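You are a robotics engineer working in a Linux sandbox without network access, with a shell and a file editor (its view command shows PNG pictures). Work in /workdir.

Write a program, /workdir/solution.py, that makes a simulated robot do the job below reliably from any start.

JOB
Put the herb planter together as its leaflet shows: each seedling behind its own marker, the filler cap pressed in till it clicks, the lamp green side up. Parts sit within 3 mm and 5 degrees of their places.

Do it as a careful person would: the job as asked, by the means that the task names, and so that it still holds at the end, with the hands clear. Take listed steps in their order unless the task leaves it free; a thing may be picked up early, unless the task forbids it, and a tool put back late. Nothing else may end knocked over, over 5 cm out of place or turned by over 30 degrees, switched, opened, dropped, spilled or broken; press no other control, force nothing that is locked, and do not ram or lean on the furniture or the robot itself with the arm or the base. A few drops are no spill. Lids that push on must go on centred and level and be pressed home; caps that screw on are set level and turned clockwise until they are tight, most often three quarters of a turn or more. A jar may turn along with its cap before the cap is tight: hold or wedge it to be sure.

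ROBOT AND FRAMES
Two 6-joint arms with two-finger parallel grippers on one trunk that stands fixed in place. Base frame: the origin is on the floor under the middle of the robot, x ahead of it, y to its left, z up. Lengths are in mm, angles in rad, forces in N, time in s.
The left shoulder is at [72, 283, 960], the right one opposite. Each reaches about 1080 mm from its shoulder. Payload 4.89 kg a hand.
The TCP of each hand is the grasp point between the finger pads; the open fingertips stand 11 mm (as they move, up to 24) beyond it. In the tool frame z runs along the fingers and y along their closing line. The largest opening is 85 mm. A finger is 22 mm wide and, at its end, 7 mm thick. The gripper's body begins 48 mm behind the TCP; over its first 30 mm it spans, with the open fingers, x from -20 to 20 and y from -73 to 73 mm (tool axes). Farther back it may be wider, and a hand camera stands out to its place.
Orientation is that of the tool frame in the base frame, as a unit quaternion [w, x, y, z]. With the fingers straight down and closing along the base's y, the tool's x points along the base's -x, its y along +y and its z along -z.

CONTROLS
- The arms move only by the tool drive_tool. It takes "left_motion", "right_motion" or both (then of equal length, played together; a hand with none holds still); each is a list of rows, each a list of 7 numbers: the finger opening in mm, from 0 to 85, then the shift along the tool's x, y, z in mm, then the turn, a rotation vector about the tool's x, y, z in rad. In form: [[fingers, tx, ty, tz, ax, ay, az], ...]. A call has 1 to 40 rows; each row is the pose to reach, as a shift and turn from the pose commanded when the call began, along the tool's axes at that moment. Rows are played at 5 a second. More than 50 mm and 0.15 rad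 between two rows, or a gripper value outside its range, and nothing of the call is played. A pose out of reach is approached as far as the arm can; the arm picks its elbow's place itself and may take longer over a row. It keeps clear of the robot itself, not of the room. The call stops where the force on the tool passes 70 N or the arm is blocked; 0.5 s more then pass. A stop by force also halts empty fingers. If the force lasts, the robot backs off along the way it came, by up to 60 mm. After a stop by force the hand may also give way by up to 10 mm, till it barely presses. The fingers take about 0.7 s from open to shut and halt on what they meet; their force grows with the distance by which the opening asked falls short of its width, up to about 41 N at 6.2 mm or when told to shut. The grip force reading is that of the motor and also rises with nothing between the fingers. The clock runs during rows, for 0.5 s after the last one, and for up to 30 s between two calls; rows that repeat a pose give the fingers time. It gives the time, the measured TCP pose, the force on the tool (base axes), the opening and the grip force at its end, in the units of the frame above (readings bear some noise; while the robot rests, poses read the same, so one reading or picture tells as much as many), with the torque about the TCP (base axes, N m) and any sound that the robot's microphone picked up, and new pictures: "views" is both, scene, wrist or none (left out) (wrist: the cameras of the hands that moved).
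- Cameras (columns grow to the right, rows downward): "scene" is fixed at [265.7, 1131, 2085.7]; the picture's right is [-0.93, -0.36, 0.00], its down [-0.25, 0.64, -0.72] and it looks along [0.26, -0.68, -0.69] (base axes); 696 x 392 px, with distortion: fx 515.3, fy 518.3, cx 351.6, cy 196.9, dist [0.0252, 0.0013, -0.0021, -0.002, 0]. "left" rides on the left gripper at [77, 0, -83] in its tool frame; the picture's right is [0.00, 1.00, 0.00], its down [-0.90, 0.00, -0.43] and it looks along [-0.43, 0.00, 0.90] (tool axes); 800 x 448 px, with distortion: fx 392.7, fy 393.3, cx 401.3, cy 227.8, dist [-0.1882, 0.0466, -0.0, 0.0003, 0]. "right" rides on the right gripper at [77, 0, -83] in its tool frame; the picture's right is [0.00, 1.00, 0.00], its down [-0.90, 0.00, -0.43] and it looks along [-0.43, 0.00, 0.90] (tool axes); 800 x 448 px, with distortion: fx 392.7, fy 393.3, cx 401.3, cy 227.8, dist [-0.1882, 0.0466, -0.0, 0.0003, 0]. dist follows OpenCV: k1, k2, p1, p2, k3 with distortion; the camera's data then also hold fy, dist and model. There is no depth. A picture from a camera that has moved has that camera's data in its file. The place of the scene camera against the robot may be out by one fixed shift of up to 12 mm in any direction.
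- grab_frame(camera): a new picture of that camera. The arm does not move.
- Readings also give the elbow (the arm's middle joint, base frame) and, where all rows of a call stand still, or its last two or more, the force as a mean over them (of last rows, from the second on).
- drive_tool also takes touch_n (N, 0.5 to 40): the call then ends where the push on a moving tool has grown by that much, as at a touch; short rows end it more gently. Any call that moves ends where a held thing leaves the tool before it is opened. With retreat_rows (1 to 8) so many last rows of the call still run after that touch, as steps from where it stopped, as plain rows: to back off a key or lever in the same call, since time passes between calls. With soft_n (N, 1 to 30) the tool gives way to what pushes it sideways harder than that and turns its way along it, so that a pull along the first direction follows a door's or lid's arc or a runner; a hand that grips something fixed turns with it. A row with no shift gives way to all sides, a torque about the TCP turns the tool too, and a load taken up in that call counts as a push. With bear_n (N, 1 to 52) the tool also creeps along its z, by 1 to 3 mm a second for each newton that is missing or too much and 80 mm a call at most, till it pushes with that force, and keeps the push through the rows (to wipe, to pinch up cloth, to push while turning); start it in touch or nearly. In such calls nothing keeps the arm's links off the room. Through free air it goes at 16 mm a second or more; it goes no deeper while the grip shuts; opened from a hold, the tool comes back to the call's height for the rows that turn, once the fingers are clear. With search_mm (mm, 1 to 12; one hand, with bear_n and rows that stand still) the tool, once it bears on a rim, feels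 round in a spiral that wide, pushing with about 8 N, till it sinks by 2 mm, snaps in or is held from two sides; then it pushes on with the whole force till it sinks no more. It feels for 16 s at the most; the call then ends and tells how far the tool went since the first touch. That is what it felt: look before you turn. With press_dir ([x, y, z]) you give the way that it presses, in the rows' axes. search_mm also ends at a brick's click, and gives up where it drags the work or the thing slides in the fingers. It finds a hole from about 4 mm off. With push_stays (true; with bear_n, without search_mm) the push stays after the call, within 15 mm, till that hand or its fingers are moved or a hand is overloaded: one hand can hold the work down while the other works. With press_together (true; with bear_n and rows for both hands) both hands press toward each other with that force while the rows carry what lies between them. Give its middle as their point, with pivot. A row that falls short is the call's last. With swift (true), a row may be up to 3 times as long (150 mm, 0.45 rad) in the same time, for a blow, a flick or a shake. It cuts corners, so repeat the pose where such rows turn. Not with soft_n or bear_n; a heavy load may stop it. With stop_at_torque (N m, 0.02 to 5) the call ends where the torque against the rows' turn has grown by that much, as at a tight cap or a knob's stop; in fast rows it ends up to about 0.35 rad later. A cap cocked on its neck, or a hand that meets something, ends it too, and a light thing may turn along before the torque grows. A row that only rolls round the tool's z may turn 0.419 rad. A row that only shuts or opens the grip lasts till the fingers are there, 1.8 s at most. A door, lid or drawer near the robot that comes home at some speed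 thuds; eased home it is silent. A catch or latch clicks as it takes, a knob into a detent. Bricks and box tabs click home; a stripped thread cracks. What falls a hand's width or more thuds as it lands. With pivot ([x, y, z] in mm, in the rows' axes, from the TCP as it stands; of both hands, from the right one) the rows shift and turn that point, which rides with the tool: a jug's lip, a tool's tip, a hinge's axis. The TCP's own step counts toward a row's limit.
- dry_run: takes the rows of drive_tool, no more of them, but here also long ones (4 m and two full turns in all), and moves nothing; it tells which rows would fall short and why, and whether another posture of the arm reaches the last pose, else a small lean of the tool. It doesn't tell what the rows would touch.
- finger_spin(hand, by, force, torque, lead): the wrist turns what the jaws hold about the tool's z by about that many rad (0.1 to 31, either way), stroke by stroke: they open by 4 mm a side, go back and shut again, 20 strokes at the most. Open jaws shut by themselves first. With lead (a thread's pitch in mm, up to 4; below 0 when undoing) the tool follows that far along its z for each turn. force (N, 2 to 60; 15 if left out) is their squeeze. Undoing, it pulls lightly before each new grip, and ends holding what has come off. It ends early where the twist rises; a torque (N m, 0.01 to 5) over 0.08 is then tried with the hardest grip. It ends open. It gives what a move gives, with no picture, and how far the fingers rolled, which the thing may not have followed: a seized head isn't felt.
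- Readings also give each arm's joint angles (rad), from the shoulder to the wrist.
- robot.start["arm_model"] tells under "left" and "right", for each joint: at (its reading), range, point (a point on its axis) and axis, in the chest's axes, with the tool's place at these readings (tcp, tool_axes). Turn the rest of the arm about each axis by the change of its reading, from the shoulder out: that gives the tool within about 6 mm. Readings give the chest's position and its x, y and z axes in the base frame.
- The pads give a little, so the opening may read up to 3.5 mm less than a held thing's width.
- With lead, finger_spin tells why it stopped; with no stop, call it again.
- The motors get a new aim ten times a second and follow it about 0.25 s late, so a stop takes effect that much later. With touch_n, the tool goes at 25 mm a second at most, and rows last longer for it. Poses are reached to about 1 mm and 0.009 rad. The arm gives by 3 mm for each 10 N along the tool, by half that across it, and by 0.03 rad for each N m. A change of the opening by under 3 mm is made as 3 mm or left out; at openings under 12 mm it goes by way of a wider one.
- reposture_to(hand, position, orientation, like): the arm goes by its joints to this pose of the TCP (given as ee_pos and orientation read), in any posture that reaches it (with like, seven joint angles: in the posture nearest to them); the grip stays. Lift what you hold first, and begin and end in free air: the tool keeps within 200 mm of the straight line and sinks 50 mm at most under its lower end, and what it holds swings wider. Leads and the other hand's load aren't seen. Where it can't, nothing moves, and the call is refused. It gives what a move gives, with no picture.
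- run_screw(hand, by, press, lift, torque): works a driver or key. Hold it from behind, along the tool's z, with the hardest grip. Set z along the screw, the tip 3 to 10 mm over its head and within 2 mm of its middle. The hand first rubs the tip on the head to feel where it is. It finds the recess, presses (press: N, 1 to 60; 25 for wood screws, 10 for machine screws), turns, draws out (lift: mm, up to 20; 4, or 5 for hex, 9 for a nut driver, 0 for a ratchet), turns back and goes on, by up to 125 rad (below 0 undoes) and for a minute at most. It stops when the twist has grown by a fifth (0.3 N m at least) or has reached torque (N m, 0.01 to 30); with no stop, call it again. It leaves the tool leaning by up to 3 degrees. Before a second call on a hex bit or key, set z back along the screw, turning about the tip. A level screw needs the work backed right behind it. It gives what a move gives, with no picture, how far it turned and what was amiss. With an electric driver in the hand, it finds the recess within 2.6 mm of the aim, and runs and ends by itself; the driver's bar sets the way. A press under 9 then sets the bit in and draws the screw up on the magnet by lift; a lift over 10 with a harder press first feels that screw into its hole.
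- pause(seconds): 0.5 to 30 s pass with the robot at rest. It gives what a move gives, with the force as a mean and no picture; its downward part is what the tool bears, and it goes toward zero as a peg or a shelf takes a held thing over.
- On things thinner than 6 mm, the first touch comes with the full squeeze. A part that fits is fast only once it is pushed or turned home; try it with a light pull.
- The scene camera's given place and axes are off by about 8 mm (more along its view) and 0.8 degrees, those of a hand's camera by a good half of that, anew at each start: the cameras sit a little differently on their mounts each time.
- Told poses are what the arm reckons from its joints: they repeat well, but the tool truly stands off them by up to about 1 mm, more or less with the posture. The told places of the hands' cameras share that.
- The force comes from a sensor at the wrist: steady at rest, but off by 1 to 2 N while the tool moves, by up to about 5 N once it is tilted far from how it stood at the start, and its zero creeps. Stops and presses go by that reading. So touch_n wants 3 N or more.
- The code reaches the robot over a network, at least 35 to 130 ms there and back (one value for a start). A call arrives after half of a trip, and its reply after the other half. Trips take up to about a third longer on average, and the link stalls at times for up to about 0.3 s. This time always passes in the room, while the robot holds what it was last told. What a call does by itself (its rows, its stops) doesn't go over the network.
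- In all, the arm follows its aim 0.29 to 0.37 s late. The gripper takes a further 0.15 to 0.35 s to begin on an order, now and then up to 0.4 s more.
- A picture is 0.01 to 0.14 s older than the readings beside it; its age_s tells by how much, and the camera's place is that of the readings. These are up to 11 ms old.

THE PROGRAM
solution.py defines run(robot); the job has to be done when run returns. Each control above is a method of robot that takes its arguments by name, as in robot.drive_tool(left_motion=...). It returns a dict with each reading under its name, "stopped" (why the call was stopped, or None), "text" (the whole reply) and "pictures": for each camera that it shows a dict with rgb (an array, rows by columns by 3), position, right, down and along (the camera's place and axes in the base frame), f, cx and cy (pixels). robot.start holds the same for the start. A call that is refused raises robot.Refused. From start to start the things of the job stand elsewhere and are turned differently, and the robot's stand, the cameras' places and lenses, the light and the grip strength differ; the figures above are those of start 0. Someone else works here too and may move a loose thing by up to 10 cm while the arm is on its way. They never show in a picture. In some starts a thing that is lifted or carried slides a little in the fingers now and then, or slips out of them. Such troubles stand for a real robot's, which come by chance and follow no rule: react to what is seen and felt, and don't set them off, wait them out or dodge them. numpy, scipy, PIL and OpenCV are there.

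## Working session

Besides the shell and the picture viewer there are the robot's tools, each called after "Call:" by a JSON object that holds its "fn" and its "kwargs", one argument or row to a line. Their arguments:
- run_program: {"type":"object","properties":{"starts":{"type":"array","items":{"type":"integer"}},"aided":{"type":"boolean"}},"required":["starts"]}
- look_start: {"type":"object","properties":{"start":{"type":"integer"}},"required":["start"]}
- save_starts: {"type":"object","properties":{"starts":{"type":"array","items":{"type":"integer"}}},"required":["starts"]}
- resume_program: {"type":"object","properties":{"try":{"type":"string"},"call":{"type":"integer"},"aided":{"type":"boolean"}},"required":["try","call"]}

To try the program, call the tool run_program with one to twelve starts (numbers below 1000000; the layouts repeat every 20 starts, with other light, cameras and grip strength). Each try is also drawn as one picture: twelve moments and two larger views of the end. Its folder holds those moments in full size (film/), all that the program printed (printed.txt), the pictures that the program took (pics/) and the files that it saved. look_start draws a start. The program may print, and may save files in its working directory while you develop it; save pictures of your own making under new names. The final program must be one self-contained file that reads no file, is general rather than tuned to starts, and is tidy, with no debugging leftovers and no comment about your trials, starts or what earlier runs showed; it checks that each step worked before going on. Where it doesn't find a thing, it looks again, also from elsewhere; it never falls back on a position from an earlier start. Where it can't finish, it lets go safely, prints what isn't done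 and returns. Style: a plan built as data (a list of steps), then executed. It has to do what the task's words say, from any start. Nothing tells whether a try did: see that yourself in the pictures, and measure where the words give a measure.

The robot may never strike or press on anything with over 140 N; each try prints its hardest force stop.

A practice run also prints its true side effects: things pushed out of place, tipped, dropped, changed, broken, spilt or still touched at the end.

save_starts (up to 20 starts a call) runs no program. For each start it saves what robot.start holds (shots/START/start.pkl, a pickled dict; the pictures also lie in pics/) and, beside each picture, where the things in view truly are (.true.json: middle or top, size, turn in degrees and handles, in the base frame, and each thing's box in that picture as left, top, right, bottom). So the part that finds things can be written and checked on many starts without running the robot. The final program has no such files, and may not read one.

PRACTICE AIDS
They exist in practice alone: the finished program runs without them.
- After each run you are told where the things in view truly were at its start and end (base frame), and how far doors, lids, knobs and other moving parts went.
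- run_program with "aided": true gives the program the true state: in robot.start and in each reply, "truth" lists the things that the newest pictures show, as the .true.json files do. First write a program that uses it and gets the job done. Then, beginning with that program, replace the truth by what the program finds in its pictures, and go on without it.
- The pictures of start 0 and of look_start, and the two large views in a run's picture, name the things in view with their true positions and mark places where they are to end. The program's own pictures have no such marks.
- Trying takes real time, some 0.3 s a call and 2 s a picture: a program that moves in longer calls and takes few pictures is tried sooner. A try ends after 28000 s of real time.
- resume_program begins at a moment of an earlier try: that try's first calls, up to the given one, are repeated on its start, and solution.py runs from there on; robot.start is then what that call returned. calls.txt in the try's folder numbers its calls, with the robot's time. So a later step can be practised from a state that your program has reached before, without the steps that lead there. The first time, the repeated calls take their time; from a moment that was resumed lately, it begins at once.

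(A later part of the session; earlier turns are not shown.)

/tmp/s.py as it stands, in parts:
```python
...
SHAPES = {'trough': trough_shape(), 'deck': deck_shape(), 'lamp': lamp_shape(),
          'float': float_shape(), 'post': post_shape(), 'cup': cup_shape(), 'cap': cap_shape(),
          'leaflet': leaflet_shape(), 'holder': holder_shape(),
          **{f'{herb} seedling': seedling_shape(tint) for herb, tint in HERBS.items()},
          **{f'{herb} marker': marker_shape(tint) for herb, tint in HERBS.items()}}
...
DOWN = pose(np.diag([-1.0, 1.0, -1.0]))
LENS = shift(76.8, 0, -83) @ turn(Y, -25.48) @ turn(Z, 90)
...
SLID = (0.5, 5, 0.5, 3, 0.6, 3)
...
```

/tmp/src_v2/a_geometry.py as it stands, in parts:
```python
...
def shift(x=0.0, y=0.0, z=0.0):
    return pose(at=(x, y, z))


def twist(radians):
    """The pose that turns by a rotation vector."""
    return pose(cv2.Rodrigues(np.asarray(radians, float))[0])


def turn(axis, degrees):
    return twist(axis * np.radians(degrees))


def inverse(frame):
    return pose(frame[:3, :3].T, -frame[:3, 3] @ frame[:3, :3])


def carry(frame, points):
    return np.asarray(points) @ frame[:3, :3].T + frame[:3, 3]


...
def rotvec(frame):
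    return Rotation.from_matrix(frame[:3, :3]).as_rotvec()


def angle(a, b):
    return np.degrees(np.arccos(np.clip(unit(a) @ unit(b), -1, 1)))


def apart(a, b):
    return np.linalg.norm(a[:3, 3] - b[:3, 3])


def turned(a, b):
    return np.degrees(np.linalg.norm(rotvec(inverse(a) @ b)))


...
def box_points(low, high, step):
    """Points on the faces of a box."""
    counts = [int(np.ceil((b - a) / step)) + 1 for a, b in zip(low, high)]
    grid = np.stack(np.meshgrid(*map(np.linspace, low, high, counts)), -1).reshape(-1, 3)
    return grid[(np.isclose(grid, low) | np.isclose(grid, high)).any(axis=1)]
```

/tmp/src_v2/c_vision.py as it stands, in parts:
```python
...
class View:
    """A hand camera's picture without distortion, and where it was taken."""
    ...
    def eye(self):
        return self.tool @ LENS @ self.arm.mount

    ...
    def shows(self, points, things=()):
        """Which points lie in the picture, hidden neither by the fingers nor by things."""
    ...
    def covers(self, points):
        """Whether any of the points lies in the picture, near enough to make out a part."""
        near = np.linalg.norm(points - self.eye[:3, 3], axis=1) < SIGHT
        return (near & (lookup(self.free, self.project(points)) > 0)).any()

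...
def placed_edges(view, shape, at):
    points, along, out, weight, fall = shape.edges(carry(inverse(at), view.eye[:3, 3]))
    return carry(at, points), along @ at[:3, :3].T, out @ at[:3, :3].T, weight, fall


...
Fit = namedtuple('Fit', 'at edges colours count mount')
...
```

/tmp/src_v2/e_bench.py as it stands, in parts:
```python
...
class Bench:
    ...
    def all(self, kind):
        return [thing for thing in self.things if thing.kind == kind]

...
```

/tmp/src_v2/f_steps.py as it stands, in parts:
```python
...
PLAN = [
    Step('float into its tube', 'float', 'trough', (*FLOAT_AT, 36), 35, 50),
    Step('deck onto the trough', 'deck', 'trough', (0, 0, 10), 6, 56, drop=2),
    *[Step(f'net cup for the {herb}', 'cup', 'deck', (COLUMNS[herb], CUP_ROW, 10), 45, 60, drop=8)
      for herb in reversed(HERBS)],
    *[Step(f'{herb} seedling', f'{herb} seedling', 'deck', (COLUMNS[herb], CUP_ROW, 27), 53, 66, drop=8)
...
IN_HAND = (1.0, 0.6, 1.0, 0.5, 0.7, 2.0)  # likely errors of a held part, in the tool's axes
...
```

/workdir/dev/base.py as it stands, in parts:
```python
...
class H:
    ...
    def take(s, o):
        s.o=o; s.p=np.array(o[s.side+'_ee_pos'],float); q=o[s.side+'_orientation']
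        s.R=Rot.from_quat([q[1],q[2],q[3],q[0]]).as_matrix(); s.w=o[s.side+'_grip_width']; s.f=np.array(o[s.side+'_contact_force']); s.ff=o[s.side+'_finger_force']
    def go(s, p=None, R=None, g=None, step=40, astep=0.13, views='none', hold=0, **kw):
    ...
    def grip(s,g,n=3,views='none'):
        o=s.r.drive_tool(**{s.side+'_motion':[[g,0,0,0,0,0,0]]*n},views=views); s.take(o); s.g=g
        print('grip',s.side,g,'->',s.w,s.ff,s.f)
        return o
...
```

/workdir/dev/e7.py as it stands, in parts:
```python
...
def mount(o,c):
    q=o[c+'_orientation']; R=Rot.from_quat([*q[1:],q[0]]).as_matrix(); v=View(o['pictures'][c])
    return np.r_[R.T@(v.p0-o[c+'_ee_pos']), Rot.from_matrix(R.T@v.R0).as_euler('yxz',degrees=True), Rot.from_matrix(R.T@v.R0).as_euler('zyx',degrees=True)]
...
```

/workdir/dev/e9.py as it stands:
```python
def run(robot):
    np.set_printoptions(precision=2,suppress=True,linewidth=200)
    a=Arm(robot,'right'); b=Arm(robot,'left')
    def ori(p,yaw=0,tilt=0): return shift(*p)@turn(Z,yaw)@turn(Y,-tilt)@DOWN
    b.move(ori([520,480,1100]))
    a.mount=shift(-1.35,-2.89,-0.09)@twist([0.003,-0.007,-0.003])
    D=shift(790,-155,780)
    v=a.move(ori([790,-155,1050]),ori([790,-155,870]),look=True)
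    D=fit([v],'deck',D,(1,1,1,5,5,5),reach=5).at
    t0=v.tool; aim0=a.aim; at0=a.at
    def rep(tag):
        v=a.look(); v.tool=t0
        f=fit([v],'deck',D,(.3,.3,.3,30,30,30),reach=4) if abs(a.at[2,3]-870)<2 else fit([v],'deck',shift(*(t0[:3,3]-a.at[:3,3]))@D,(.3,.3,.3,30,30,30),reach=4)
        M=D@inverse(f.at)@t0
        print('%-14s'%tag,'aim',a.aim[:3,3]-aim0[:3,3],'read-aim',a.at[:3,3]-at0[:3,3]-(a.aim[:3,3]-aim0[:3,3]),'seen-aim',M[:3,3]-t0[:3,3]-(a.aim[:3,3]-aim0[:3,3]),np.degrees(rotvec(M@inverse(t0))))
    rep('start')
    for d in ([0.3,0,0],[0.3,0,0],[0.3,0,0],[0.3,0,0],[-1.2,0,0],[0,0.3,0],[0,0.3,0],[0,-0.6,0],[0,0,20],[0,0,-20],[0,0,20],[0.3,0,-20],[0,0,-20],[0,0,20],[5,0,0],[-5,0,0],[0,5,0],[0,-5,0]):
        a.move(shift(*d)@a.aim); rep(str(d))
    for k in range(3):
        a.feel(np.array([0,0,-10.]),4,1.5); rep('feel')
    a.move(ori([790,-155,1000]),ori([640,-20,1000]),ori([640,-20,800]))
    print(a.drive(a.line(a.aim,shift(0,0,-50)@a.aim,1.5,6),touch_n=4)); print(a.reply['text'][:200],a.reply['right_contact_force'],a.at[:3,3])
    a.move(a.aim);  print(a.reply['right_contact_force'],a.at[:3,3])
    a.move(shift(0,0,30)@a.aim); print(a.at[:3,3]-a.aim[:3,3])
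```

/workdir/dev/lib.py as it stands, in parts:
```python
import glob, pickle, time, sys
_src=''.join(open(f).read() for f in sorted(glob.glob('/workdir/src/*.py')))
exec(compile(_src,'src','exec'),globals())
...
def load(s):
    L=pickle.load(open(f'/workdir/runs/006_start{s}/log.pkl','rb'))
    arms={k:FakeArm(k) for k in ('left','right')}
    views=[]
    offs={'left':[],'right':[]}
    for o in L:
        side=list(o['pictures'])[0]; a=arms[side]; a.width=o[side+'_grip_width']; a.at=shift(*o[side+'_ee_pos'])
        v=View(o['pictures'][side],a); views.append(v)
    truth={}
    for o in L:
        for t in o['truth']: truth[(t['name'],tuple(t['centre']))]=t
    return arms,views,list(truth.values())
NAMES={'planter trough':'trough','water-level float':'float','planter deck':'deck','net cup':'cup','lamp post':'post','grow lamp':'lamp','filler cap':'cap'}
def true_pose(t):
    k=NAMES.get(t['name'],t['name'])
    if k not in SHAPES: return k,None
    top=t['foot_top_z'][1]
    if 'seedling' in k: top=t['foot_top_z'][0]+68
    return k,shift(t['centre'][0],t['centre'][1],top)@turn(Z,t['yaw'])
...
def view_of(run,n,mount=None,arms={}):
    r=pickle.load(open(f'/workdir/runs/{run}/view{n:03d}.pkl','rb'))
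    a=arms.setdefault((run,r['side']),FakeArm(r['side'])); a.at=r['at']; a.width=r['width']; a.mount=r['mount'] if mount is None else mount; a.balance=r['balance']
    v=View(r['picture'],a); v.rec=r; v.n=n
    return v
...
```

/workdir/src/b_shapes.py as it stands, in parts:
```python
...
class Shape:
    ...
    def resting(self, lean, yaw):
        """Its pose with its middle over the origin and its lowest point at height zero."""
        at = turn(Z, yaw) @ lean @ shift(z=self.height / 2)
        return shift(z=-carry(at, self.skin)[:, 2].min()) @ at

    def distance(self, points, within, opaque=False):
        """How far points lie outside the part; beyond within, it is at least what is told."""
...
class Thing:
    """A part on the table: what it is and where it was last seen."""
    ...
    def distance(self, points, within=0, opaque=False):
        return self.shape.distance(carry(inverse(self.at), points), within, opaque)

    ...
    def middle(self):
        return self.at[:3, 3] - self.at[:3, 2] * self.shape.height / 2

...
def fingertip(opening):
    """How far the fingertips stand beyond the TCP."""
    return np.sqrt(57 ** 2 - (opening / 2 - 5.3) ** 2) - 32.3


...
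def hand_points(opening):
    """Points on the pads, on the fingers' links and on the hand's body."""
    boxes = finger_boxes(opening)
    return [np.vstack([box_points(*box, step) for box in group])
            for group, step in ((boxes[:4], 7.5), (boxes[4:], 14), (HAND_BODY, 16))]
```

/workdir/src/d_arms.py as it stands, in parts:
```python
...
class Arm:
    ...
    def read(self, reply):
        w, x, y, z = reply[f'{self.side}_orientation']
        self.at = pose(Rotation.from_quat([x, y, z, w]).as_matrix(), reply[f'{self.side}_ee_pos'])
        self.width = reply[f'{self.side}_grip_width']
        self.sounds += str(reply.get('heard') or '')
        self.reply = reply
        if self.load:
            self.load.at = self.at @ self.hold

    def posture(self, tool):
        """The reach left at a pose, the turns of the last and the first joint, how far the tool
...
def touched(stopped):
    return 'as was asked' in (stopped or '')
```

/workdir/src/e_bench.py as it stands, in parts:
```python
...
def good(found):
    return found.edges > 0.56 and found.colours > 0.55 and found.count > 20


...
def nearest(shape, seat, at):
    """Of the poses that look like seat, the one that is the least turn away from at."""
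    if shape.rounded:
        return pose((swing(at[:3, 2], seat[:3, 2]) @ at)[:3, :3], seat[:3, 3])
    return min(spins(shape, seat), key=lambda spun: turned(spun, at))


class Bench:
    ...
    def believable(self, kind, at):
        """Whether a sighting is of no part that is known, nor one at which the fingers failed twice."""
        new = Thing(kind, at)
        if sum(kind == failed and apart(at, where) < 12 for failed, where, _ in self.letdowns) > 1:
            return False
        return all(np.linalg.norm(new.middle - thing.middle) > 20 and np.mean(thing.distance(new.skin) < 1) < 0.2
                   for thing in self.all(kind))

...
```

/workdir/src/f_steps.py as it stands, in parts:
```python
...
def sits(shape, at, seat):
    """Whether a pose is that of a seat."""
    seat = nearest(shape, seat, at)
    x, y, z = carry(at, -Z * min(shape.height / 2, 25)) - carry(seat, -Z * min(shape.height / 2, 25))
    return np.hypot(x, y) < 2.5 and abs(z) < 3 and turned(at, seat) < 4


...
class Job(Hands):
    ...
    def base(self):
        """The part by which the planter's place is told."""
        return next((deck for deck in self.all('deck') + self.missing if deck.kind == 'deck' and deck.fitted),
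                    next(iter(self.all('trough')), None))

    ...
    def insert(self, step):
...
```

```bash
cd /workdir; cat > dev/hooks.py <<'E'

# ======== dev hooks
import pickle, time, base64, builtins, traceback
np.set_printoptions(precision=2, suppress=True, linewidth=200)
_trace = open(globals().get('TRACE', 'trace.txt'), 'w'); _t0 = time.process_time()
_SAVE = not globals().get('MOCK')
_views = []; _state = {'calls': 0, 't': 0}
def trace(*a):
    builtins.print('%6.1f %4.0f' % (time.process_time() - _t0, _state['t']), *a, file=_trace); _trace.flush()
def print(*a):
    trace('PRINT', *a); builtins.print(*a)
_vi = View.__init__
def _view_init(self, picture, arm):
    _vi(self, picture, arm); self.n = len(_views); _views.append(1)
    if _SAVE:
        picture = dict(picture); picture['rgb'] = cv2.imencode('.png', np.ascontiguousarray(picture['rgb']))[1]
        rec = dict(picture=picture, side=arm.side, at=arm.at, width=arm.width, mount=arm.mount, balance=arm.balance, truth=_state.get('last'),
                   things=[(t.kind, t.at) for t in _state['bench'].things], load=(arm.load.kind, arm.hold) if arm.load else None)
        pickle.dump(rec, open('view%03d.pkl' % self.n, 'wb'))
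    trace('view', self.n, arm.side, arm.at[:3, 3], 'call', _state['calls'])
View.__init__ = _view_init
_fit = fit; _fits = []
def fit(views, kind, guess, freedom, things=(), reach=3.0, frame=None, calibrate=False):
    f = _fit(views, kind, guess, freedom, things, reach, frame, calibrate)
    _fits.append(dict(views=[v.n for v in views], kind=kind, guess=guess, freedom=freedom, things=[(t.kind, t.at) for t in things], reach=reach, frame=frame, at=f.at, mount=views[0].arm.mount))
    if (good(f) or not _state.get('searching')) and freedom != SLID or freedom == SLID and good(f) and apart(f.at, _state['hand']) + turned(f.at, _state['hand']) > 4:
        trace('  fit#%d' % (len(_fits) - 1), kind, [v.n for v in views], f.at[:3, 3], 'd', f.at[:3, 3] - guess[:3, 3], np.degrees(rotvec(f.at @ inverse(guess))), 'e%.2f c%.2f n%d' % (f.edges, f.colours, f.count), 'HAND' * (freedom == IN_HAND) + 'SLID' * (freedom == SLID))
    if freedom == IN_HAND: _state['hand'] = f.at
    return f
class _Spy:
    def __init__(self, robot): self._r = robot; self.start = robot.start; self.Refused = robot.Refused
    def __getattr__(self, name):
        f = getattr(self._r, name)
        def call(**kw):
            o = f(**kw); _state['calls'] += 1; _state['t'] = o.get('time_s', _state['t'])
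            if 'truth' in o: _state['last'] = o['truth']
            extra = {k: v for k, v in o.items() if not k.startswith(('left_', 'right_', 'chest', 'stopped in')) and k not in ('pictures', 'truth', 'text', 'time_s') and 'joints allow' not in k and v is not None}
            opts = {k: v for k, v in kw.items() if 'motion' not in k and k not in ('views', 'press_dir')}
            side = 'left' if 'left_motion' in kw else 'right'
            if name == 'drive_tool' and (extra or opts or np.allclose(np.array(kw[side + '_motion'])[:, 1:], 0, atol=1e-6)):
                trace('  call', _state['calls'], side, opts, o[side + '_ee_pos'], 'F', o[side + '_contact_force'], 'w', kw[side + '_motion'][0][0], o[side + '_grip_width'], o[side + '_finger_force'],
                      {k: 'TOUCH' if touched(str(v)) else str(v)[:260] for k, v in extra.items()} or '')
            return o
        return call
_run = run
def run(robot):
    try:
        _run(_Spy(robot))
    except Exception:
        trace(traceback.format_exc()); raise
    finally:
        trace('end')
        if _SAVE: pickle.dump(_fits, open('fits.pkl', 'wb'))
def _wrap(cls, name, before=None, after=None):
    old = getattr(cls, name)
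    def new(self, *a, **k):
        if before: before(self, *a, **k)
        out = old(self, *a, **k)
        if after: after(out, self, *a, **k)
        return out
    setattr(cls, name, new)
def _off(out, self, poses, *a, **k):
    last = poses[-1]
    if not out and 'bear_n' not in k and (apart(last, self.at) > 2 or turned(last, self.at) > 0.9):
        trace('  OFF call', _state['calls'], self.side, 'aim', last[:3, 3], 'off', self.at[:3, 3] - last[:3, 3], np.degrees(rotvec(self.at @ inverse(last))))
_wrap(Arm, 'drive', after=_off)
_wrap(Bench, 'sightings', lambda *a: _state.update(searching=True), lambda out, self, thing, views, region, effort: (_state.update(searching=False), effort > 1 and trace('  searched', thing.kind, effort, len(out))))
_wrap(Bench, 'calibrate', after=lambda out, self, arm, kind: trace('CAL', arm.side, self.all(kind)[0].at[:3, 3], 'mount', arm.mount[:3, 3], np.degrees(rotvec(arm.mount))))
_wrap(Bench, 'lose', lambda self, thing: trace('LOSE', thing.kind, thing.at[:3, 3]))
_wrap(Job, 'hunt', lambda self, thing: trace('HUNT', thing.kind, thing.at[:3, 3]), lambda out, self, thing: trace('HUNTED', thing.kind, thing.at[:3, 3], thing.at[:3, 2], [t.kind for t in self.missing]))
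_wrap(Hands, 'put_back', lambda self, arm: trace('PUTBACK', arm.load.kind))
_wrap(Hands, 'detour', after=lambda out, self, thing, *a: trace('DETOUR', thing.kind, out[0].cost, out[1] and (out[1].at[:3, 3], out[1].at[:3, 2])))
_wrap(Hands, 'fetch', lambda self, thing, way, rise: trace('FETCH', thing.kind, thing.at[:3, 3], way.arm.side, 'cost %.1f' % way.cost, way.grip[:4], 'tilt %.0f' % angle(way.tool[:3, 2], -thing.at[:3, 2]), 'slack %.0f roll %.0f' % way.arm.posture(way.tool)[:2]))
_wrap(Hands, 'lower', after=lambda out, self, arm, goal, berth, early: trace('LOWERED', arm.load.kind, 'left %.1f early %.1f' % (out, early), 'side', (arm.at - goal)[:2, 3], 'tool', goal[:3, 2], 'roll %.0f' % arm.posture(goal).roll))
def _dump(job):
    arms = [dict(mount=a.mount, balance=a.balance, calibrated=a.calibrated, opening=a.opening, aim=a.aim, sounds=a.sounds) for a in job.arms]
    every = job.things + job.missing
    things = [({k: v for k, v in vars(t).items() if k != 'shape'}, t in job.things) for t in every]
    done = {s.title: every.index(t) if t else None for s, t in job.done.items()}
    pickle.dump(dict(arms=arms, things=things, table=job.table, done=done), open('state%03d.pkl' % _state['calls'], 'wb'))
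def _step(self, step):
    if _SAVE and not any(a.load or a.grip for a in self.arms): _dump(self)
    trace('STATE', _state['calls'], step.title)
_wrap(Job, 'carry_out', _step)
def _init(out, self, *a):
    _state['bench'] = self
    if 'RESUME' not in globals(): return
    _state['calls'], blob = RESUME
    d = pickle.loads(base64.b64decode(blob)); self.table = d['table']
    for arm, v in zip(self.arms, d['arms']): vars(arm).update(v)
    every, self.missing = [], []
    for v, known in d['things']:
        t = Thing(v['kind']); vars(t).update(v); every.append(t); (self.things if known else self.missing).append(t)
    self.done = {s: None if d['done'][s.title] is None else every[d['done'][s.title]] for s in PLAN if s.title in d['done']}
_wrap(Job, '__init__', after=_init)
E
python - <<'E'
p='/workdir/dev/lib.py'; s=open(p).read()
s=s.replace("""    a=arms.setdefault((run,r['side'])""","""    if r['picture']['rgb'].ndim<3: r['picture']['rgb']=cv2.imdecode(r['picture']['rgb'],1)
    a=arms.setdefault((run,r['side'])""")
open(p,'w').write(s)
E
cat > dev/mock.py <<'E'
"""mock.py LAYOUT [seed] [slip=kind] [move=kind] [lean=deg] [yaw=deg]: kinematic stand-in for the robot"""
import sys, glob, json, os
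MOCK=True
layout=int(sys.argv[1]); opts=dict(a.split('=') for a in sys.argv[2:])
TRACE='/tmp/mock_'+'_'.join(sys.argv[1:]).replace(' ','')+'.txt'
exec(compile(''.join(open(f).read() for f in sorted(glob.glob('/workdir/src/*.py'))),'src','exec'),globals())
cv2.setNumThreads(1)
rng=np.random.default_rng(int(opts.get('seed',0)))
NAMES={'planter trough':'trough','water-level float':'float','planter deck':'deck','net cup':'cup','lamp post':'post','grow lamp':'lamp','filler cap':'cap'}
T={}
for f in sorted(glob.glob(f'/workdir/shots/{layout}/pics/*.true.json')):
    for t in json.load(open(f))['things']: T[(t['name'],tuple(t['centre']))]=t
world=[]
for t in T.values():
    k=NAMES.get(t['name'],t['name'])
    if k not in SHAPES: continue
    if t['tilt']>20: at=shift(*t['centre'][:2],750)@SHAPES[k].resting(turn(X,77),float(opts.get('yaw',90)))
    else: at=shift(*t['centre'][:2],t['foot_top_z'][0]+SHAPES[k].height)@turn(Z,t['yaw'])
    world.append(Thing(k,at))
trough=[t for t in world if t.kind=='trough'][0]
world.append(Thing('leaflet',shift(1030,trough.at[1,3],750)@turn(Z,-90)))
def seats(kind):
    return [trough.at@shift(z=10*(s.base=='deck'))@shift(*s.seat) for s in PLAN if isinstance(s,Insert) and s.kind==kind]
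def support(t):
    """height by which it is over what carries it"""
    for s in seats(t.kind):
        if np.hypot(*(t.at-s)[:2,3])<4 and t.at[2,2]>0.98: return t.at[2,3]-s[2,3]
    if t.home is not None and np.hypot(*(t.at-t.home)[:2,3])<4 and angle(t.at[:3,2],t.home[:3,2])<5: return t.at[2,3]-t.home[2,3]
    return t.skin[:,2].min()-750
for t in world: t.home=t.at
def scatter(t,centre,radius,lean):
    for _ in range(500):
        xy=centre[:2]+rng.uniform(-radius,radius,2)
        at=shift(*xy,750)@t.shape.resting(turn(X,lean),rng.uniform(0,360) if t.shape.skin[:,0].max()<100 else np.degrees(np.arctan2(t.at[1,0],t.at[0,0]))+rng.uniform(-10,10))
        skin=carry(at,t.shape.skin)
        if skin[:,0].min()>610 and all(o.distance(skin,10).min()>3 for o in world if o is not t): t.at=t.home=at; print('MOCK put',t.kind,at[:3,3],at[:3,2]); return
        radius+=0.2
def fit(views,kind,guess,freedom,things=(),reach=3.0,frame=None,calibrate=False):
    shape=SHAPES[kind]; count=0
    for v in views:
        e=placed_edges(v,shape,guess); count+=e[3]@v.shows(e[0],[Thing(kind,guess),*things])
    g=Thing(kind,guess)
    for t in world:
        if t.kind==kind and np.linalg.norm(t.middle-g.middle)<2*reach+2:
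            at=nearest(shape,t.at,guess)
            if turned(at,guess)<16: return Fit(shift(*rng.normal(0,0.15,3))@at,0.9*count/(count+3),0.9,count,np.eye(4))
    return Fit(guess,0.2,0.1 if shape.patches else 0.7,count,np.eye(4))
def search(views,shape,stances,low,high,step,most=8):
    out=[]
    for t in world:
        if t.shape is shape and (t.middle[:2]>low).all() and (t.middle[:2]<high).all() and any(v.covers(t.skin) for v in views):
            for s in stances:
                m=Thing(t.kind,s).middle
                if abs(m[2]-t.middle[2])<7 and turned(nearest(shape,t.at,s),s)<11: out.append(shift(*(t.middle-m)[:2])@s); break
    return out
class Robot:
    class Refused(Exception): pass
    def __init__(s):
        s.at={'left':shift(684,340,1060)@DOWN,'right':shift(531,-178,1096)@DOWN}; s.w={'left':85.,'right':85.}; s.held={'left':None,'right':None}; s.t=0; s.hits=set(); s.lifted=0
        s.start=s.reply()
    def reply(s,side=None,stopped=None,**k):
        o=dict(stopped=stopped,time_s=s.t,pictures={},**k)
        for a,at in s.at.items():
            x,y,z,w=Rotation.from_matrix(at[:3,:3]).as_quat()
            o.update({a+'_orientation':[w,x,y,z],a+'_ee_pos':at[:3,3].round(1),a+'_grip_width':s.w[a],a+'_contact_force':0,a+'_finger_force':0})
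        if side:
            e=s.at[side]@LENS
            o['pictures'][side]=dict(rgb=np.full((448,800,3),128,np.uint8),f=392.7,fy=393.3,cx=401.3,cy=227.8,dist=[-0.1882,0.0466,0,0,0],right=e[:3,0],down=e[:3,1],along=e[:3,2])
        return o
    def grab_frame(s,camera): return s.reply(camera)
    def drive_tool(s,views='none',touch_n=None,bear_n=None,search_mm=None,press_dir=None,**m):
        (key,rows),=m.items(); side=key.split('_')[0]; base=s.at[side]; stopped=None; extra={}
        arm=[a for a in _state['bench'].arms if a.side==side][0]
        assert 1<=len(rows)<=40
        poses=[base]+[base@shift(*r[1:4])@twist(r[4:]) for r in rows]
        for a,b in zip(poses,poses[1:]):
            if apart(a,b)>50 or np.radians(turned(a,b))>0.15: raise s.Refused('row too long %.1f %.1f'%(apart(a,b),turned(a,b)))
        ask=rows[0][0]
        if s.held[side] and ask>s.w[side]+1:
            t=s.held[side][0]; s.held[side]=None; h=support(t); t.at=shift(z=-h)@t.at; t.home=t.at
            if h>13: print('MOCK let fall',t.kind,h)
        if not s.held[side]:
            w=ask
            if ask<s.w[side]-3:
                for t in world:
                    for w_ in np.arange(s.w[side],ask,-0.5):
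                        pads=[carry(base,box_points((-11,y,fingertip(w_)-30),(11,y,fingertip(w_)),2)) for y in (-w_/2,w_/2)]
                        if all(t.distance(p,opaque=True).min()<0.3 for p in pads):
                            s.held[side]=(t,inverse(base)@t.at); w=ask+0.6 if 'seedling' in t.kind else min(w_,max(ask+2.3,w_-5)) if t.kind=='cup' else w_; s.lifted=0; break
            s.w[side]=w
        for p in poses[1:]:
            s.t+=0.2; was=s.at[side]; s.at[side]=p
            if arm.posture(p).slack<-1: print('MOCK out of reach',side,p[:3,3],arm.posture(p).slack)
            if s.held[side]:
                t,h=s.held[side]; t.at=p@h; s.lifted+=apart(was,p)
                if support(t)<-0.2 and touch_n:
                    s.at[side]=shift(z=-support(t))@p; t.at=s.at[side]@h; stopped='changed as was asked'; break
                if opts.get('slip') and opts['slip'] in t.kind and s.lifted>float(opts.get('after',90)):
                    opts.pop('slip'); s.held[side]=None; s.w[side]=ask
                    scatter(t,t.middle,40,float(opts.get('lean',(t.shape.lies or [0])[0]))); stopped='stopped: the held thing left the tool'; break
            elif opts.get('move') and 'STATE' in open(TRACE).read() and (tgt:=_state.get('target')) and opts['move'] in tgt.kind:
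                t=min((t for t in world if t.kind==opts.get('what',tgt.kind)),key=lambda t:apart(t.at,tgt.at)); opts.pop('move'); scatter(t,t.middle,70,0 if 0 in t.shape.stands or not t.shape.lies else t.shape.lies[0])
            hand=carry(p,np.vstack(hand_points(round(s.w[side]))))
            cap=[t for t in world if t.kind=='cap'][0]
            if touch_n and s.w[side]==0 and cap.distance(hand).min()<0: stopped='changed as was asked'; break
            load=s.held[side][0] if s.held[side] else None
            for t in world:
                if t is load or t.kind=='cap' and s.w[side]==0: continue
                d=min(t.distance(hand).min(),t.distance(arm.posture(p).bones,70).min()-55)
                if load and not any(np.hypot(*(load.at-q)[:2,3])<4 for q in seats(load.kind)+[load.home]): d=min(d,t.distance(load.skin).min())
                if d<-0.5 and (t.kind,load and load.kind) not in s.hits and not (t.kind=='deck' and arm.grip and arm.grip.width in (51,29)) and not (arm.grip and t.distance(carry(p,[[0,0,15]]))[0]<12):
                    s.hits.add((t.kind,load and load.kind)); print('MOCK hit',side,t.kind,load and load.kind,'%.1f'%d,p[:3,3])
        if bear_n and s.w[side]==0 and bear_n>25: extra['heard']='snap'
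        s.t+=0.5
        return s.reply(side if views!='none' else None,stopped,**extra)
exec(compile(open('/workdir/dev/hooks.py').read(),'hooks','exec'),globals())
_wrap(Hands,'fetch',lambda self,thing,*a:_state.update(target=thing))
r=Robot(); run(r)
bad=[t.kind for t in world if seats(t.kind) and not any(sits(t.shape,t.at,s) for s in seats(t.kind))]
builtins.print('==',sys.argv[1:],'BAD' if bad else 'ok',bad,'robot %.0f s cpu %.0f s calls %d views %d'%(r.t,time.process_time()-_t0,_state['calls'],len(_views)))
E
export OMP_NUM_THREADS=1 OPENBLAS_NUM_THREADS=1; time python dev/mock.py 6; grep -v "fit#\|view\|call " /tmp/mock_6.txt | cut -c1-200
```

```text
float into its tube: the fingers missed the float
MOCK let fall float 69.99999999992724
net cup for the mint: the fingers missed the cup
net cup for the mint: the fingers missed the cup
net cup for the mint: the fingers missed the cup
net cup for the mint: the fingers missed the cup
net cup for the mint: the fingers missed the cup
net cup for the dill: the fingers missed the cup
net cup for the dill: the fingers missed the cup
net cup for the dill: the fingers missed the cup
net cup for the dill: the fingers missed the cup
net cup for the dill: the fingers missed the cup
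net cup for the dill: the fingers missed the cup
net cup for the dill: the fingers missed the cup
net cup for the dill: the fingers missed the cup
net cup for the dill: the fingers missed the cup
net cup for the dill: the fingers missed the cup
Not done: net cup for the dill; net cup for the sage; sage seedling; dill seedling; mint seedling; sage marker; dill marker; mint marker; filler cap into its hole; filler cap pressed till it clicks; left post; right post; lamp, green side up; last look at the planter
== ['6'] BAD ['cup', 'sage seedling', 'sage marker', 'cup', 'dill seedling', 'dill marker', 'mint seedling', 'mint marker', 'post', 'post', 'lamp', 'cap'] robot 698 s cpu 68 s calls 231 views 123
   0.0    0 STATE 0 find the parts
   0.9   31 CAL right [ 790.2  -254.86  779.89] mount [0. 0. 0.] [0. 0. 0.]
   1.9   67 CAL left [789.89  -0.08 824.95] mount [0. 0. 0.] [0. 0. 0.]
   2.2   67 STATE 16 float into its tube
   2.3   67 FETCH float [ 820.2  -420.1   864.05] right cost 2.6 ((0, 0, -16), 0, 12, 10) tilt 0 slack 153 roll -35
   3.6   83 PRINT float into its tube: the fingers missed the float
   3.6   86 HUNT float [ 820.24 -419.8   864.1 ]
   3.7   86 PRINT MOCK let fall float 69.99999999992724
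   4.2  101 HUNTED float [ 820.15 -420.09  864.27] [0. 0. 1.] []
   4.2  101 STATE 27 float into its tube
   4.4  101 FETCH float [ 820.15 -420.09  864.27] right cost 2.9 ((0, 0, -16), 0, 12, 10) tilt 0 slack 153 roll 55
   6.4  126 LOWERED float left -0.3 early 0.0 side [ 0.03 -0.  ] tool [-0.  0. -1.] roll 1
   6.5  129 STATE 42 deck onto the trough
   7.0  146 FETCH deck [ 789.67 -254.99  780.1 ] right cost 8.1 ((0, -34.4, -4), 0, 51, 4.5) tilt 0 slack 184 roll 0
   8.6  175 LOWERED deck left 0.1 early 0.0 side [0.01 0.01] tool [ 0.  0. -1.] roll -112
   8.6  177 STATE 59 net cup for the mint
   9.8  177 FETCH cup [674.9  279.98 813.12] left cost 7.9 ((0, 0, -4), 0, 53, 4) tilt 0 slack 290 roll -44
  10.6  195 PRINT net cup for the mint: the fingers missed the cup
  10.7  198 HUNT cup [674.79 280.04 812.91]
  11.3  212 HUNTED cup [675.16 280.21 813.17] [0. 0. 1.] []
  11.3  212 STATE 70 net cup for the mint
  12.5  212 FETCH cup [675.16 280.21 813.17] left cost 7.9 ((0, 0, -4), 0, 53, 4) tilt 0 slack 289 roll 46
  13.1  222 PRINT net cup for the mint: the fingers missed the cup
  13.1  224 HUNT cup [674.92 279.96 813.27]
  13.8  243 HUNTED cup [675.01 280.14 813.06] [ 0. -0.  1.] []
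  13.8  243 STATE 80 net cup for the mint
  15.9  243 FETCH cup [750.09 279.98 812.78] left cost 8.0 ((0, 0, -4), 0, 53, 4) tilt 0 slack 216 roll -45
  16.6  258 PRINT net cup for the mint: the fingers missed the cup
  16.6  260 HUNT cup [749.93 280.09 812.9 ]
  17.2  275 HUNTED cup [750.02 280.35 812.88] [0. 0. 1.] []
  17.2  275 STATE 90 net cup for the mint
  19.7  275 FETCH cup [750.02 280.35 812.88] left cost 8.0 ((0, 0, -4), 0, 53, 4) tilt 0 slack 216 roll 45
  20.2  284 PRINT net cup for the mint: the fingers missed the cup
  20.3  287 HUNT cup [749.86 279.53 812.83]
  21.0  306 HUNTED cup [749.82 280.03 812.99] [-0. -0.  1.] []
  21.0  306 STATE 100 net cup for the mint
  23.5  306 FETCH cup [824.93 280.26 813.03] left cost 8.1 ((0, 0, -4), 0, 53, 4) tilt 0 slack 142 roll -45
  24.2  320 PRINT net cup for the mint: the fingers missed the cup
  24.2  323 HUNT cup [825.01 279.89 812.81]
  24.8  337 HUNTED cup [824.97 279.92 812.56] [-0.  0.  1.] []
  24.8  337 STATE 110 net cup for the mint
  27.4  337 FETCH cup [824.97 279.92 812.56] left cost 8.1 ((0, 0, -4), 0, 53, 4) tilt 0 slack 142 roll 45
  28.7  364 LOWERED cup left -0.0 early 0.0 side [ 0.06 -0.03] tool [ 0.  0. -1.] roll -5
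  28.7  367 STATE 125 net cup for the dill
  30.8  367 FETCH cup [675.02 279.84 812.85] left cost 8.6 ((0, 0, -4), 0, 53, 4) tilt 0 slack 290 roll -134
  31.3  380 PRINT net cup for the dill: the fingers missed the cup
  31.4  382 HUNT cup [674.97 280.05 812.95]
  32.0  398 HUNTED cup [674.74 279.84 813.04] [-0. -0.  1.] []
  32.0  398 STATE 135 net cup for the dill
  34.1  398 FETCH cup [674.74 279.84 813.04] left cost 8.6 ((0, 0, -4), 0, 53, 4) tilt 0 slack 290 roll 136
  34.8  410 PRINT net cup for the dill: the fingers missed the cup
  34.8  413 HUNT cup [675.02 279.9  812.89]
  35.6  437 HUNTED cup [675.11 280.21 812.84] [-0.  0.  1.] []
  35.6  437 STATE 146 net cup for the dill
  38.3  437 FETCH cup [749.91 280.14 813.11] left cost 8.7 ((0, 0, -4), 0, 53, 4) tilt 0 slack 216 roll -135
  39.1  456 PRINT net cup for the dill: the fingers missed the cup
  39.1  459 HUNT cup [750.07 279.95 813.09]
  39.7  475 HUNTED cup [749.94 280.02 813.01] [-0. -0.  1.] []
  39.7  475 STATE 157 net cup for the dill
  42.4  475 FETCH cup [749.94 280.02 813.01] left cost 8.7 ((0, 0, -4), 0, 53, 4) tilt 0 slack 216 roll 135
  43.0  487 PRINT net cup for the dill: the fingers missed the cup
  43.1  489 HUNT cup [750.16 279.78 813.2 ]
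  43.9  513 HUNTED cup [750.16 280.19 812.92] [-0.  0.  1.] []
  43.9  513 STATE 168 net cup for the dill
  47.2  513 FETCH cup [675.16 280.12 813.3 ] left cost 11.4 ((0, 0, -4), 0, 53, 4) tilt 0 slack 289 roll -74
  47.9  529 PRINT net cup for the dill: the fingers missed the cup
  48.0  532 HUNT cup [674.87 279.97 813.23]
  48.5  545 HUNTED cup [674.96 279.42 813.07] [-0. -0.  1.] []
  48.5  545 STATE 179 net cup for the dill
  51.5  545 FETCH cup [674.96 279.42 813.07] left cost 11.6 ((0, 0, -4), 0, 53, 4) tilt 0 slack 289 roll 76
  52.0  554 PRINT net cup for the dill: the fingers missed the cup
  52.1  557 HUNT cup [675.18 280.04 813.  ]
  52.8  577 HUNTED cup [674.96 280.02 812.92] [-0.  0.  1.] []
  52.8  577 STATE 190 net cup for the dill
  55.7  577 FETCH cup [749.98 280.19 812.85] left cost 11.9 ((0, 0, -4), 0, 53, 4) tilt 0 slack 216 roll -75
  56.5  594 PRINT net cup for the dill: the fingers missed the cup
  56.5  596 HUNT cup [750.06 279.83 812.74]
  57.1  610 HUNTED cup [750.   280.02 813.13] [-0. -0.  1.] []
  57.1  610 STATE 201 net cup for the dill
  59.7  610 FETCH cup [750.   280.02 813.13] left cost 11.6 ((0, 0, -4), 0, 53, 4) tilt 0 slack 216 roll 75
  60.3  618 PRINT net cup for the dill: the fingers missed the cup
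  60.3  621 HUNT cup [749.85 279.88 813.19]
  61.1  642 HUNTED cup [749.98 280.05 812.98] [-0.  0.  1.] []
  61.1  642 STATE 212 net cup for the dill
  63.5  642 FETCH cup [749.98 280.05 812.98] left cost 12.2 ((0, 0, -4), 0, 53, 4) tilt 0 slack 216 roll -105
  64.3  660 PRINT net cup for the dill: the fingers missed the cup
  64.4  662 HUNT cup [749.94 280.04 813.  ]
  64.9  677 HUNTED cup [750.07 280.23 813.27] [-0. -0.  1.] []
  64.9  677 STATE 223 net cup for the dill
  66.9  677 FETCH cup [750.07 280.23 813.27] left cost 11.9 ((0, 0, -4), 0, 53, 4) tilt 0 slack 216 roll 105
  67.5  687 PRINT net cup for the dill: the fingers missed the cup
  67.7  698 PRINT Not done: net cup for the dill; net cup for the sage; sage seedling; dill seedling; mint seedling; sage marker; dill marker; mint marker; filler cap into its hole; filler cap pressed
  67.7  698 end
real	1m8.548s
user	1m7.964s
sys	0m0.146s
```

```bash
cd /workdir; python - <<'E'
p='dev/mock.py'; s=open(p).read()
a=s.index("                for t in world:\n                    for w_ in"); b=s.index("            s.w[side]=w\n")
s=s[:a]+'''                for t in world:
                    pts=box_points((-11,0,fingertip(ask)-30),(11,0,fingertip(ask)),1.5); ys=np.arange(0,s.w[side]/2,0.25)
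                    if t.distance(carry(base,pts),50).min()>45: continue
                    out=[[y for y in ys if t.distance(carry(base,pts+sg*y*Y),opaque=True).min()<0.1] for sg in (-1,1)]
                    if all(out) and out[0][-1]+out[1][-1]>ask:
                        w_=out[0][-1]+out[1][-1]; t.at=shift(*base[:3,1]*(out[1][-1]-out[0][-1])/-2)@t.at
                        s.held[side]=(t,inverse(base)@t.at); w=ask+0.6 if 'seedling' in t.kind else min(w_,max(ask+2.3,w_-5)) if t.kind=='cup' else w_; s.lifted=0; break
'''+s[b:]
open(p,'w').write(s)
E
export OMP_NUM_THREADS=1 OPENBLAS_NUM_THREADS=1; (python dev/mock.py 6 & python dev/mock.py 0; wait); grep -v "fit#\|view\|call " /tmp/mock_0.txt | cut -c1-200
```

```text
float into its tube: the fingers missed the float
float into its tube: the fingers missed the float
MOCK let fall float 69.99999999995589
float into its tube: the fingers missed the float
float into its tube: the fingers missed the float
float into its tube: the fingers missed the float
float into its tube: the fingers missed the float
float into its tube: the fingers missed the float
float into its tube: the fingers missed the float
float into its tube: the fingers missed the float
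MOCK let fall float 68.62173918890767
float into its tube: the fingers missed the float
Not done: float into its tube; deck onto the trough; net cup for the mint; net cup for the dill; net cup for the sage; sage seedling; dill seedling; mint seedling; sage marker; dill marker; mint marker; filler cap into its hole; filler cap pressed till it clicks; left post; right post; lamp, green side up; last look at the planter
== ['6'] BAD ['float', 'deck', 'cup', 'sage seedling', 'sage marker', 'cup', 'dill seedling', 'dill marker', 'cup', 'mint seedling', 'mint marker', 'post', 'post', 'lamp', 'cap'] robot 395 s cpu 14 s calls 122 views 69
float into its tube: the fingers missed the float
MOCK let fall float 69.99999974473963
float into its tube: the fingers missed the float
float into its tube: the fingers missed the float
float into its tube: the fingers missed the float
float into its tube: the fingers missed the float
MOCK let fall float 69.99999999995316
float into its tube: the fingers missed the float
float into its tube: the fingers missed the float
float into its tube: the fingers missed the float
float into its tube: the fingers missed the float
float into its tube: the fingers missed the float
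Not done: float into its tube; deck onto the trough; net cup for the mint; net cup for the dill; net cup for the sage; sage seedling; dill seedling; mint seedling; sage marker; dill marker; mint marker; filler cap into its hole; filler cap pressed till it clicks; left post; right post; lamp, green side up; last look at the planter
== ['0'] BAD ['float', 'deck', 'cup', 'sage seedling', 'sage marker', 'cup', 'dill seedling', 'dill marker', 'cup', 'mint seedling', 'mint marker', 'post', 'post', 'lamp', 'cap'] robot 404 s cpu 15 s calls 122 views 69
   0.0    0 STATE 0 find the parts
   0.9   31 CAL right [ 790.2  -254.86  779.89] mount [0. 0. 0.] [0. 0. 0.]
   2.0   67 CAL left [789.89  -0.08 824.95] mount [0. 0. 0.] [0. 0. 0.]
   2.2   67   searched cup 2 0
   2.2   67   searched cup 2 3
   2.2   67 STATE 16 float into its tube
   2.4   67 FETCH float [ 820.2  -420.1   864.05] right cost 2.6 ((0, 0, -16), 0, 12, 10) tilt 0 slack 153 roll -35
   2.9   83 PRINT float into its tube: the fingers missed the float
   2.9   86 HUNT float [ 820.15 -420.09  864.27]
   3.0   86 PRINT MOCK let fall float 69.99999974473963
   3.5  101 HUNTED float [ 820.18 -419.52  864.03] [0. 0. 1.] []
   3.5  101 STATE 27 float into its tube
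   3.6  101 FETCH float [ 820.18 -419.52  864.03] right cost 2.9 ((0, 0, -16), 0, 12, 10) tilt 0 slack 153 roll 55
   3.9  110 PRINT float into its tube: the fingers missed the float
   3.9  112 HUNT float [ 820.2  -419.91  863.8 ]
   4.6  131 HUNTED float [ 818.74 -418.57  864.13] [ 0. -0.  1.] []
   4.6  131 STATE 37 float into its tube
   4.8  131 FETCH float [ 818.74 -418.57  864.13] right cost 3.3 ((0, 0, -16), 0, 12, 10) tilt 0 slack 154 roll -80
   5.2  148 PRINT float into its tube: the fingers missed the float
   5.3  150 HUNT float [ 818.88 -418.28  864.01]
   5.8  163 HUNTED float [ 815.05 -418.37  863.91] [0. 0. 1.] []
   5.8  163 STATE 48 float into its tube
   6.0  163 FETCH float [ 815.05 -418.37  863.91] right cost 3.8 ((0, 0, -16), 0, 12, 10) tilt 0 slack 158 roll -110
   6.5  181 PRINT float into its tube: the fingers missed the float
   6.5  184 HUNT float [ 815.31 -418.46  863.71]
   7.0  199 HUNTED float [ 815.76 -418.71  863.87] [ 0. -0.  1.] []
   7.0  199 STATE 59 float into its tube
   7.3  199 FETCH float [ 815.76 -418.71  863.87] right cost 4.2 ((0, 0, -16), 0, 12, 10) tilt 0 slack 157 roll 130
   7.5  210 PRINT float into its tube: the fingers missed the float
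   7.6  213 HUNT float [ 816.05 -418.58  864.16]
   7.7  213 PRINT MOCK let fall float 69.99999999995316
   8.3  236 HUNTED float [ 815.9  -418.74  863.78] [0. 0. 1.] []
   8.3  236 STATE 70 float into its tube
   8.5  236 FETCH float [ 815.9  -418.74  863.78] right cost 4.2 ((0, 0, -16), 0, 12, 10) tilt 0 slack 157 roll 100
   8.8  246 PRINT float into its tube: the fingers missed the float
   8.8  249 HUNT float [ 815.97 -418.73  863.96]
   9.6  271 HUNTED float [ 819.23 -418.63  863.9 ] [-0. -0.  1.] []
   9.6  271 STATE 81 float into its tube
   9.8  271 FETCH float [ 819.23 -418.63  863.9 ] right cost 4.3 ((0, 0, -16), 0, 12, 10) tilt 0 slack 154 roll -140
  10.3  290 PRINT float into its tube: the fingers missed the float
  10.3  292 HUNT float [ 819.3  -418.81  863.87]
  10.9  309 HUNTED float [ 819.21 -418.62  863.92] [0. 0. 1.] []
  10.9  309 STATE 92 float into its tube
  11.0  309 FETCH float [ 819.21 -418.62  863.92] right cost 4.7 ((0, 0, -16), 0, 12, 10) tilt 0 slack 154 roll 160
  11.4  322 PRINT float into its tube: the fingers missed the float
  11.4  324 HUNT float [ 819.5  -418.77  864.13]
  12.2  349 HUNTED float [ 819.25 -418.34  863.95] [-0. -0.  1.] []
  12.2  349 STATE 103 float into its tube
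  12.6  349 FETCH float [ 819.25 -418.34  863.95] right cost 11.3 ((0, 0, -16), 0, 12, 10) tilt 30 slack 149 roll -90
  13.1  366 PRINT float into its tube: the fingers missed the float
  13.1  369 HUNT float [ 819.3  -418.61  863.91]
  13.6  383 HUNTED float [ 819.72 -418.57  863.88] [-0.  0.  1.] []
  13.6  383 STATE 114 float into its tube
  14.0  383 FETCH float [ 819.72 -418.57  863.88] right cost 11.7 ((0, 0, -16), 0, 12, 10) tilt 30 slack 144 roll 112
  14.3  393 PRINT float into its tube: the fingers missed the float
  14.5  404 PRINT Not done: float into its tube; deck onto the trough; net cup for the mint; net cup for the dill; net cup for the sage; sage seedling; dill seedling; mint seedling; sage marker; dill 
  14.5  404 end
```

```bash
cd /workdir; grep "call " /tmp/mock_0.txt | sed -n 1,40p | grep -v view | head -8 | cut -c1-200; python - <<'E'
import sys; sys.path.insert(0,'dev')
from lib import *
t=Thing('float',shift(0,0,0))
for y in (0,3,5.9,6.5,10,12.5,14): print(y,t.distance(np.array([[0,y,-16.]])), t.distance(np.array([[0,y,-16.]]),opaque=True))
E
```

```text
   0.0    1   call 1 right {} [ 531. -178. 1096.] F 0 w 85.0 85.0 0 
   0.9   32   call 9 left {} [ 500.  500. 1100.] F 0 w 85.0 85.0 0 
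   2.8   81   call 20 right {'touch_n': 5} [ 819.7 -420.   862.8] F 0 w 32.0 32.0 0 
   2.8   82   call 21 right {} [ 819.7 -420.   862.8] F 0 w 32.0 32.0 0 
   2.9   83   call 22 right {} [ 819.7 -420.   862.8] F 0 w 0.0 31.0 0 
   2.9   85   call 23 right {} [ 819.7 -420.   862.8] F 0 w 32.0 31.0 0 
   3.8  107   call 30 right {'touch_n': 5} [ 820.  -419.8  862.9] F 0 w 32.0 32.0 0 
   3.8  108   call 31 right {} [ 820.  -419.8  862.9] F 0 w 32.0 32.0 0 
0 [-6.] [-6.]
3 [-3.] [-3.]
5.9 [-0.1] [-0.1]
6.5 [0.5] [0.5]
10 [4.] [4.]
12.5 [6.5] [6.5]
14 [1.] [1.]
```

```bash
cd /workdir; sed -i 's/t.distance(carry(base,pts+sg\*y\*Y),opaque=True)/t.distance(carry(base,pts+sg*y*Y),3,opaque=True)/' dev/mock.py; sed -i 's/np.mean(thing.distance(new.skin) < 1)/np.mean(thing.distance(new.skin, 2) < 1)/' src/e_bench.py
export OMP_NUM_THREADS=1 OPENBLAS_NUM_THREADS=1; (python dev/mock.py 6 & python dev/mock.py 0; wait) | cut -c1-250 | tail -30; grep "FETCH\|LOWER\|DETOUR\|PRINT" /tmp/mock_0.txt | cut -c1-170 | head -50
```

```text
deck onto the trough: the fingers missed the deck
MOCK let fall deck 69.99999999999989
deck onto the trough: the fingers missed the deck
MOCK let fall deck 69.99999999999989
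deck onto the trough: the fingers missed the deck
MOCK let fall deck 69.99999999999989
deck onto the trough: the fingers missed the deck
MOCK let fall deck 69.99999999999977
deck onto the trough: the fingers missed the deck
deck onto the trough: the fingers missed the deck
Not done: deck onto the trough; net cup for the mint; net cup for the dill; net cup for the sage; sage seedling; dill seedling; mint seedling; sage marker; dill marker; mint marker; filler cap into its hole; filler cap pressed till it clicks; left po
== ['6'] BAD ['deck', 'cup', 'sage seedling', 'sage marker', 'cup', 'dill seedling', 'dill marker', 'cup', 'mint seedling', 'mint marker', 'post', 'post', 'lamp', 'cap'] robot 613 s cpu 20 s calls 167 views 104
deck onto the trough: the fingers missed the deck
deck onto the trough: the fingers missed the deck
MOCK let fall deck 70.0
deck onto the trough: the fingers missed the deck
MOCK let fall deck 70.0
deck onto the trough: the fingers missed the deck
deck onto the trough: the fingers missed the deck
MOCK let fall deck 69.99999999999989
deck onto the trough: the fingers missed the deck
MOCK let fall deck 69.99999999999989
deck onto the trough: the fingers missed the deck
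MOCK let fall deck 69.99999999999977
deck onto the trough: the fingers missed the deck
MOCK let fall deck 69.99999999999989
deck onto the trough: the fingers missed the deck
deck onto the trough: the fingers missed the deck
Not done: deck onto the trough; net cup for the mint; net cup for the dill; net cup for the sage; sage seedling; dill seedling; mint seedling; sage marker; dill marker; mint marker; filler cap into its hole; filler cap pressed till it clicks; left po
== ['0'] BAD ['deck', 'cup', 'sage seedling', 'sage marker', 'cup', 'dill seedling', 'dill marker', 'cup', 'mint seedling', 'mint marker', 'post', 'post', 'lamp', 'cap'] robot 613 s cpu 20 s calls 167 views 104
   2.3   67 FETCH float [ 820.2  -420.1   864.05] right cost 2.6 ((0, 0, -16), 0, 12, 10) tilt 0 slack 153 roll -35
   3.8  100 LOWERED float left 0.2 early 0.0 side [-0.05 -0.09] tool [ 0.  0. -1.] roll 1
   4.4  119 FETCH deck [ 790.2  -254.86  779.89] right cost 8.2 ((0, -34.4, -4), 0, 51, 4.5) tilt 0 slack 183 roll 0
   4.7  132 PRINT deck onto the trough: the fingers missed the deck
   6.0  170 FETCH deck [ 790.02 -257.59  779.8 ] right cost 18.3 ((-36, 12, -4), 90, 29, 4.5) tilt 0 slack 209 roll 87
   6.3  179 PRINT deck onto the trough: the fingers missed the deck
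   6.4  182 PRINT MOCK let fall deck 70.0
   7.7  221 FETCH deck [ 790.11 -257.37  780.17] right cost 17.9 ((36, 12, -4), 90, 29, 4.5) tilt 0 slack 138 roll 87
   7.9  231 PRINT deck onto the trough: the fingers missed the deck
   8.0  233 PRINT MOCK let fall deck 70.0
   9.3  273 FETCH deck [ 789.65 -257.32  780.05] right cost 20.2 ((0, -34.4, -4), 0, 51, 4.5) tilt 0 slack 184 roll 0
   9.7  286 PRINT deck onto the trough: the fingers missed the deck
  11.0  324 FETCH deck [ 789.64 -260.05  779.96] right cost 20.4 ((36, 12, -4), 270, 29, 4.5) tilt 0 slack 139 roll -93
  11.5  342 PRINT deck onto the trough: the fingers missed the deck
  11.6  345 PRINT MOCK let fall deck 69.99999999999989
  12.8  377 FETCH deck [ 789.97 -260.28  780.09] right cost 20.7 ((-36, 12, -4), 270, 29, 4.5) tilt 0 slack 210 roll -93
  13.2  396 PRINT deck onto the trough: the fingers missed the deck
  13.3  398 PRINT MOCK let fall deck 69.99999999999989
  14.5  431 FETCH deck [ 789.91 -260.37  780.11] right cost 29.9 ((36, 12, -4), 90, 29, 4.5) tilt 0 slack 139 roll 87
  14.7  440 PRINT deck onto the trough: the fingers missed the deck
  14.9  443 PRINT MOCK let fall deck 69.99999999999977
  16.1  482 FETCH deck [ 789.9  -260.02  779.92] right cost 30.3 ((-36, 12, -4), 90, 29, 4.5) tilt 0 slack 210 roll 87
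  16.4  492 PRINT deck onto the trough: the fingers missed the deck
  16.5  494 PRINT MOCK let fall deck 69.99999999999989
  17.8  534 FETCH deck [ 789.93 -259.86  780.03] right cost 32.2 ((0, -34.4, -4), 0, 51, 4.5) tilt 0 slack 184 roll 1
  18.2  547 PRINT deck onto the trough: the fingers missed the deck
  19.5  585 FETCH deck [ 790.   -262.38  779.91] right cost 32.4 ((36, 12, -4), 270, 29, 4.5) tilt 0 slack 140 roll -93
  20.0  603 PRINT deck onto the trough: the fingers missed the deck
  20.3  613 PRINT Not done: deck onto the trough; net cup for the mint; net cup for the dill; net cup for the sage; sage seedling; dill seedling; mint seedling; sage mark
```

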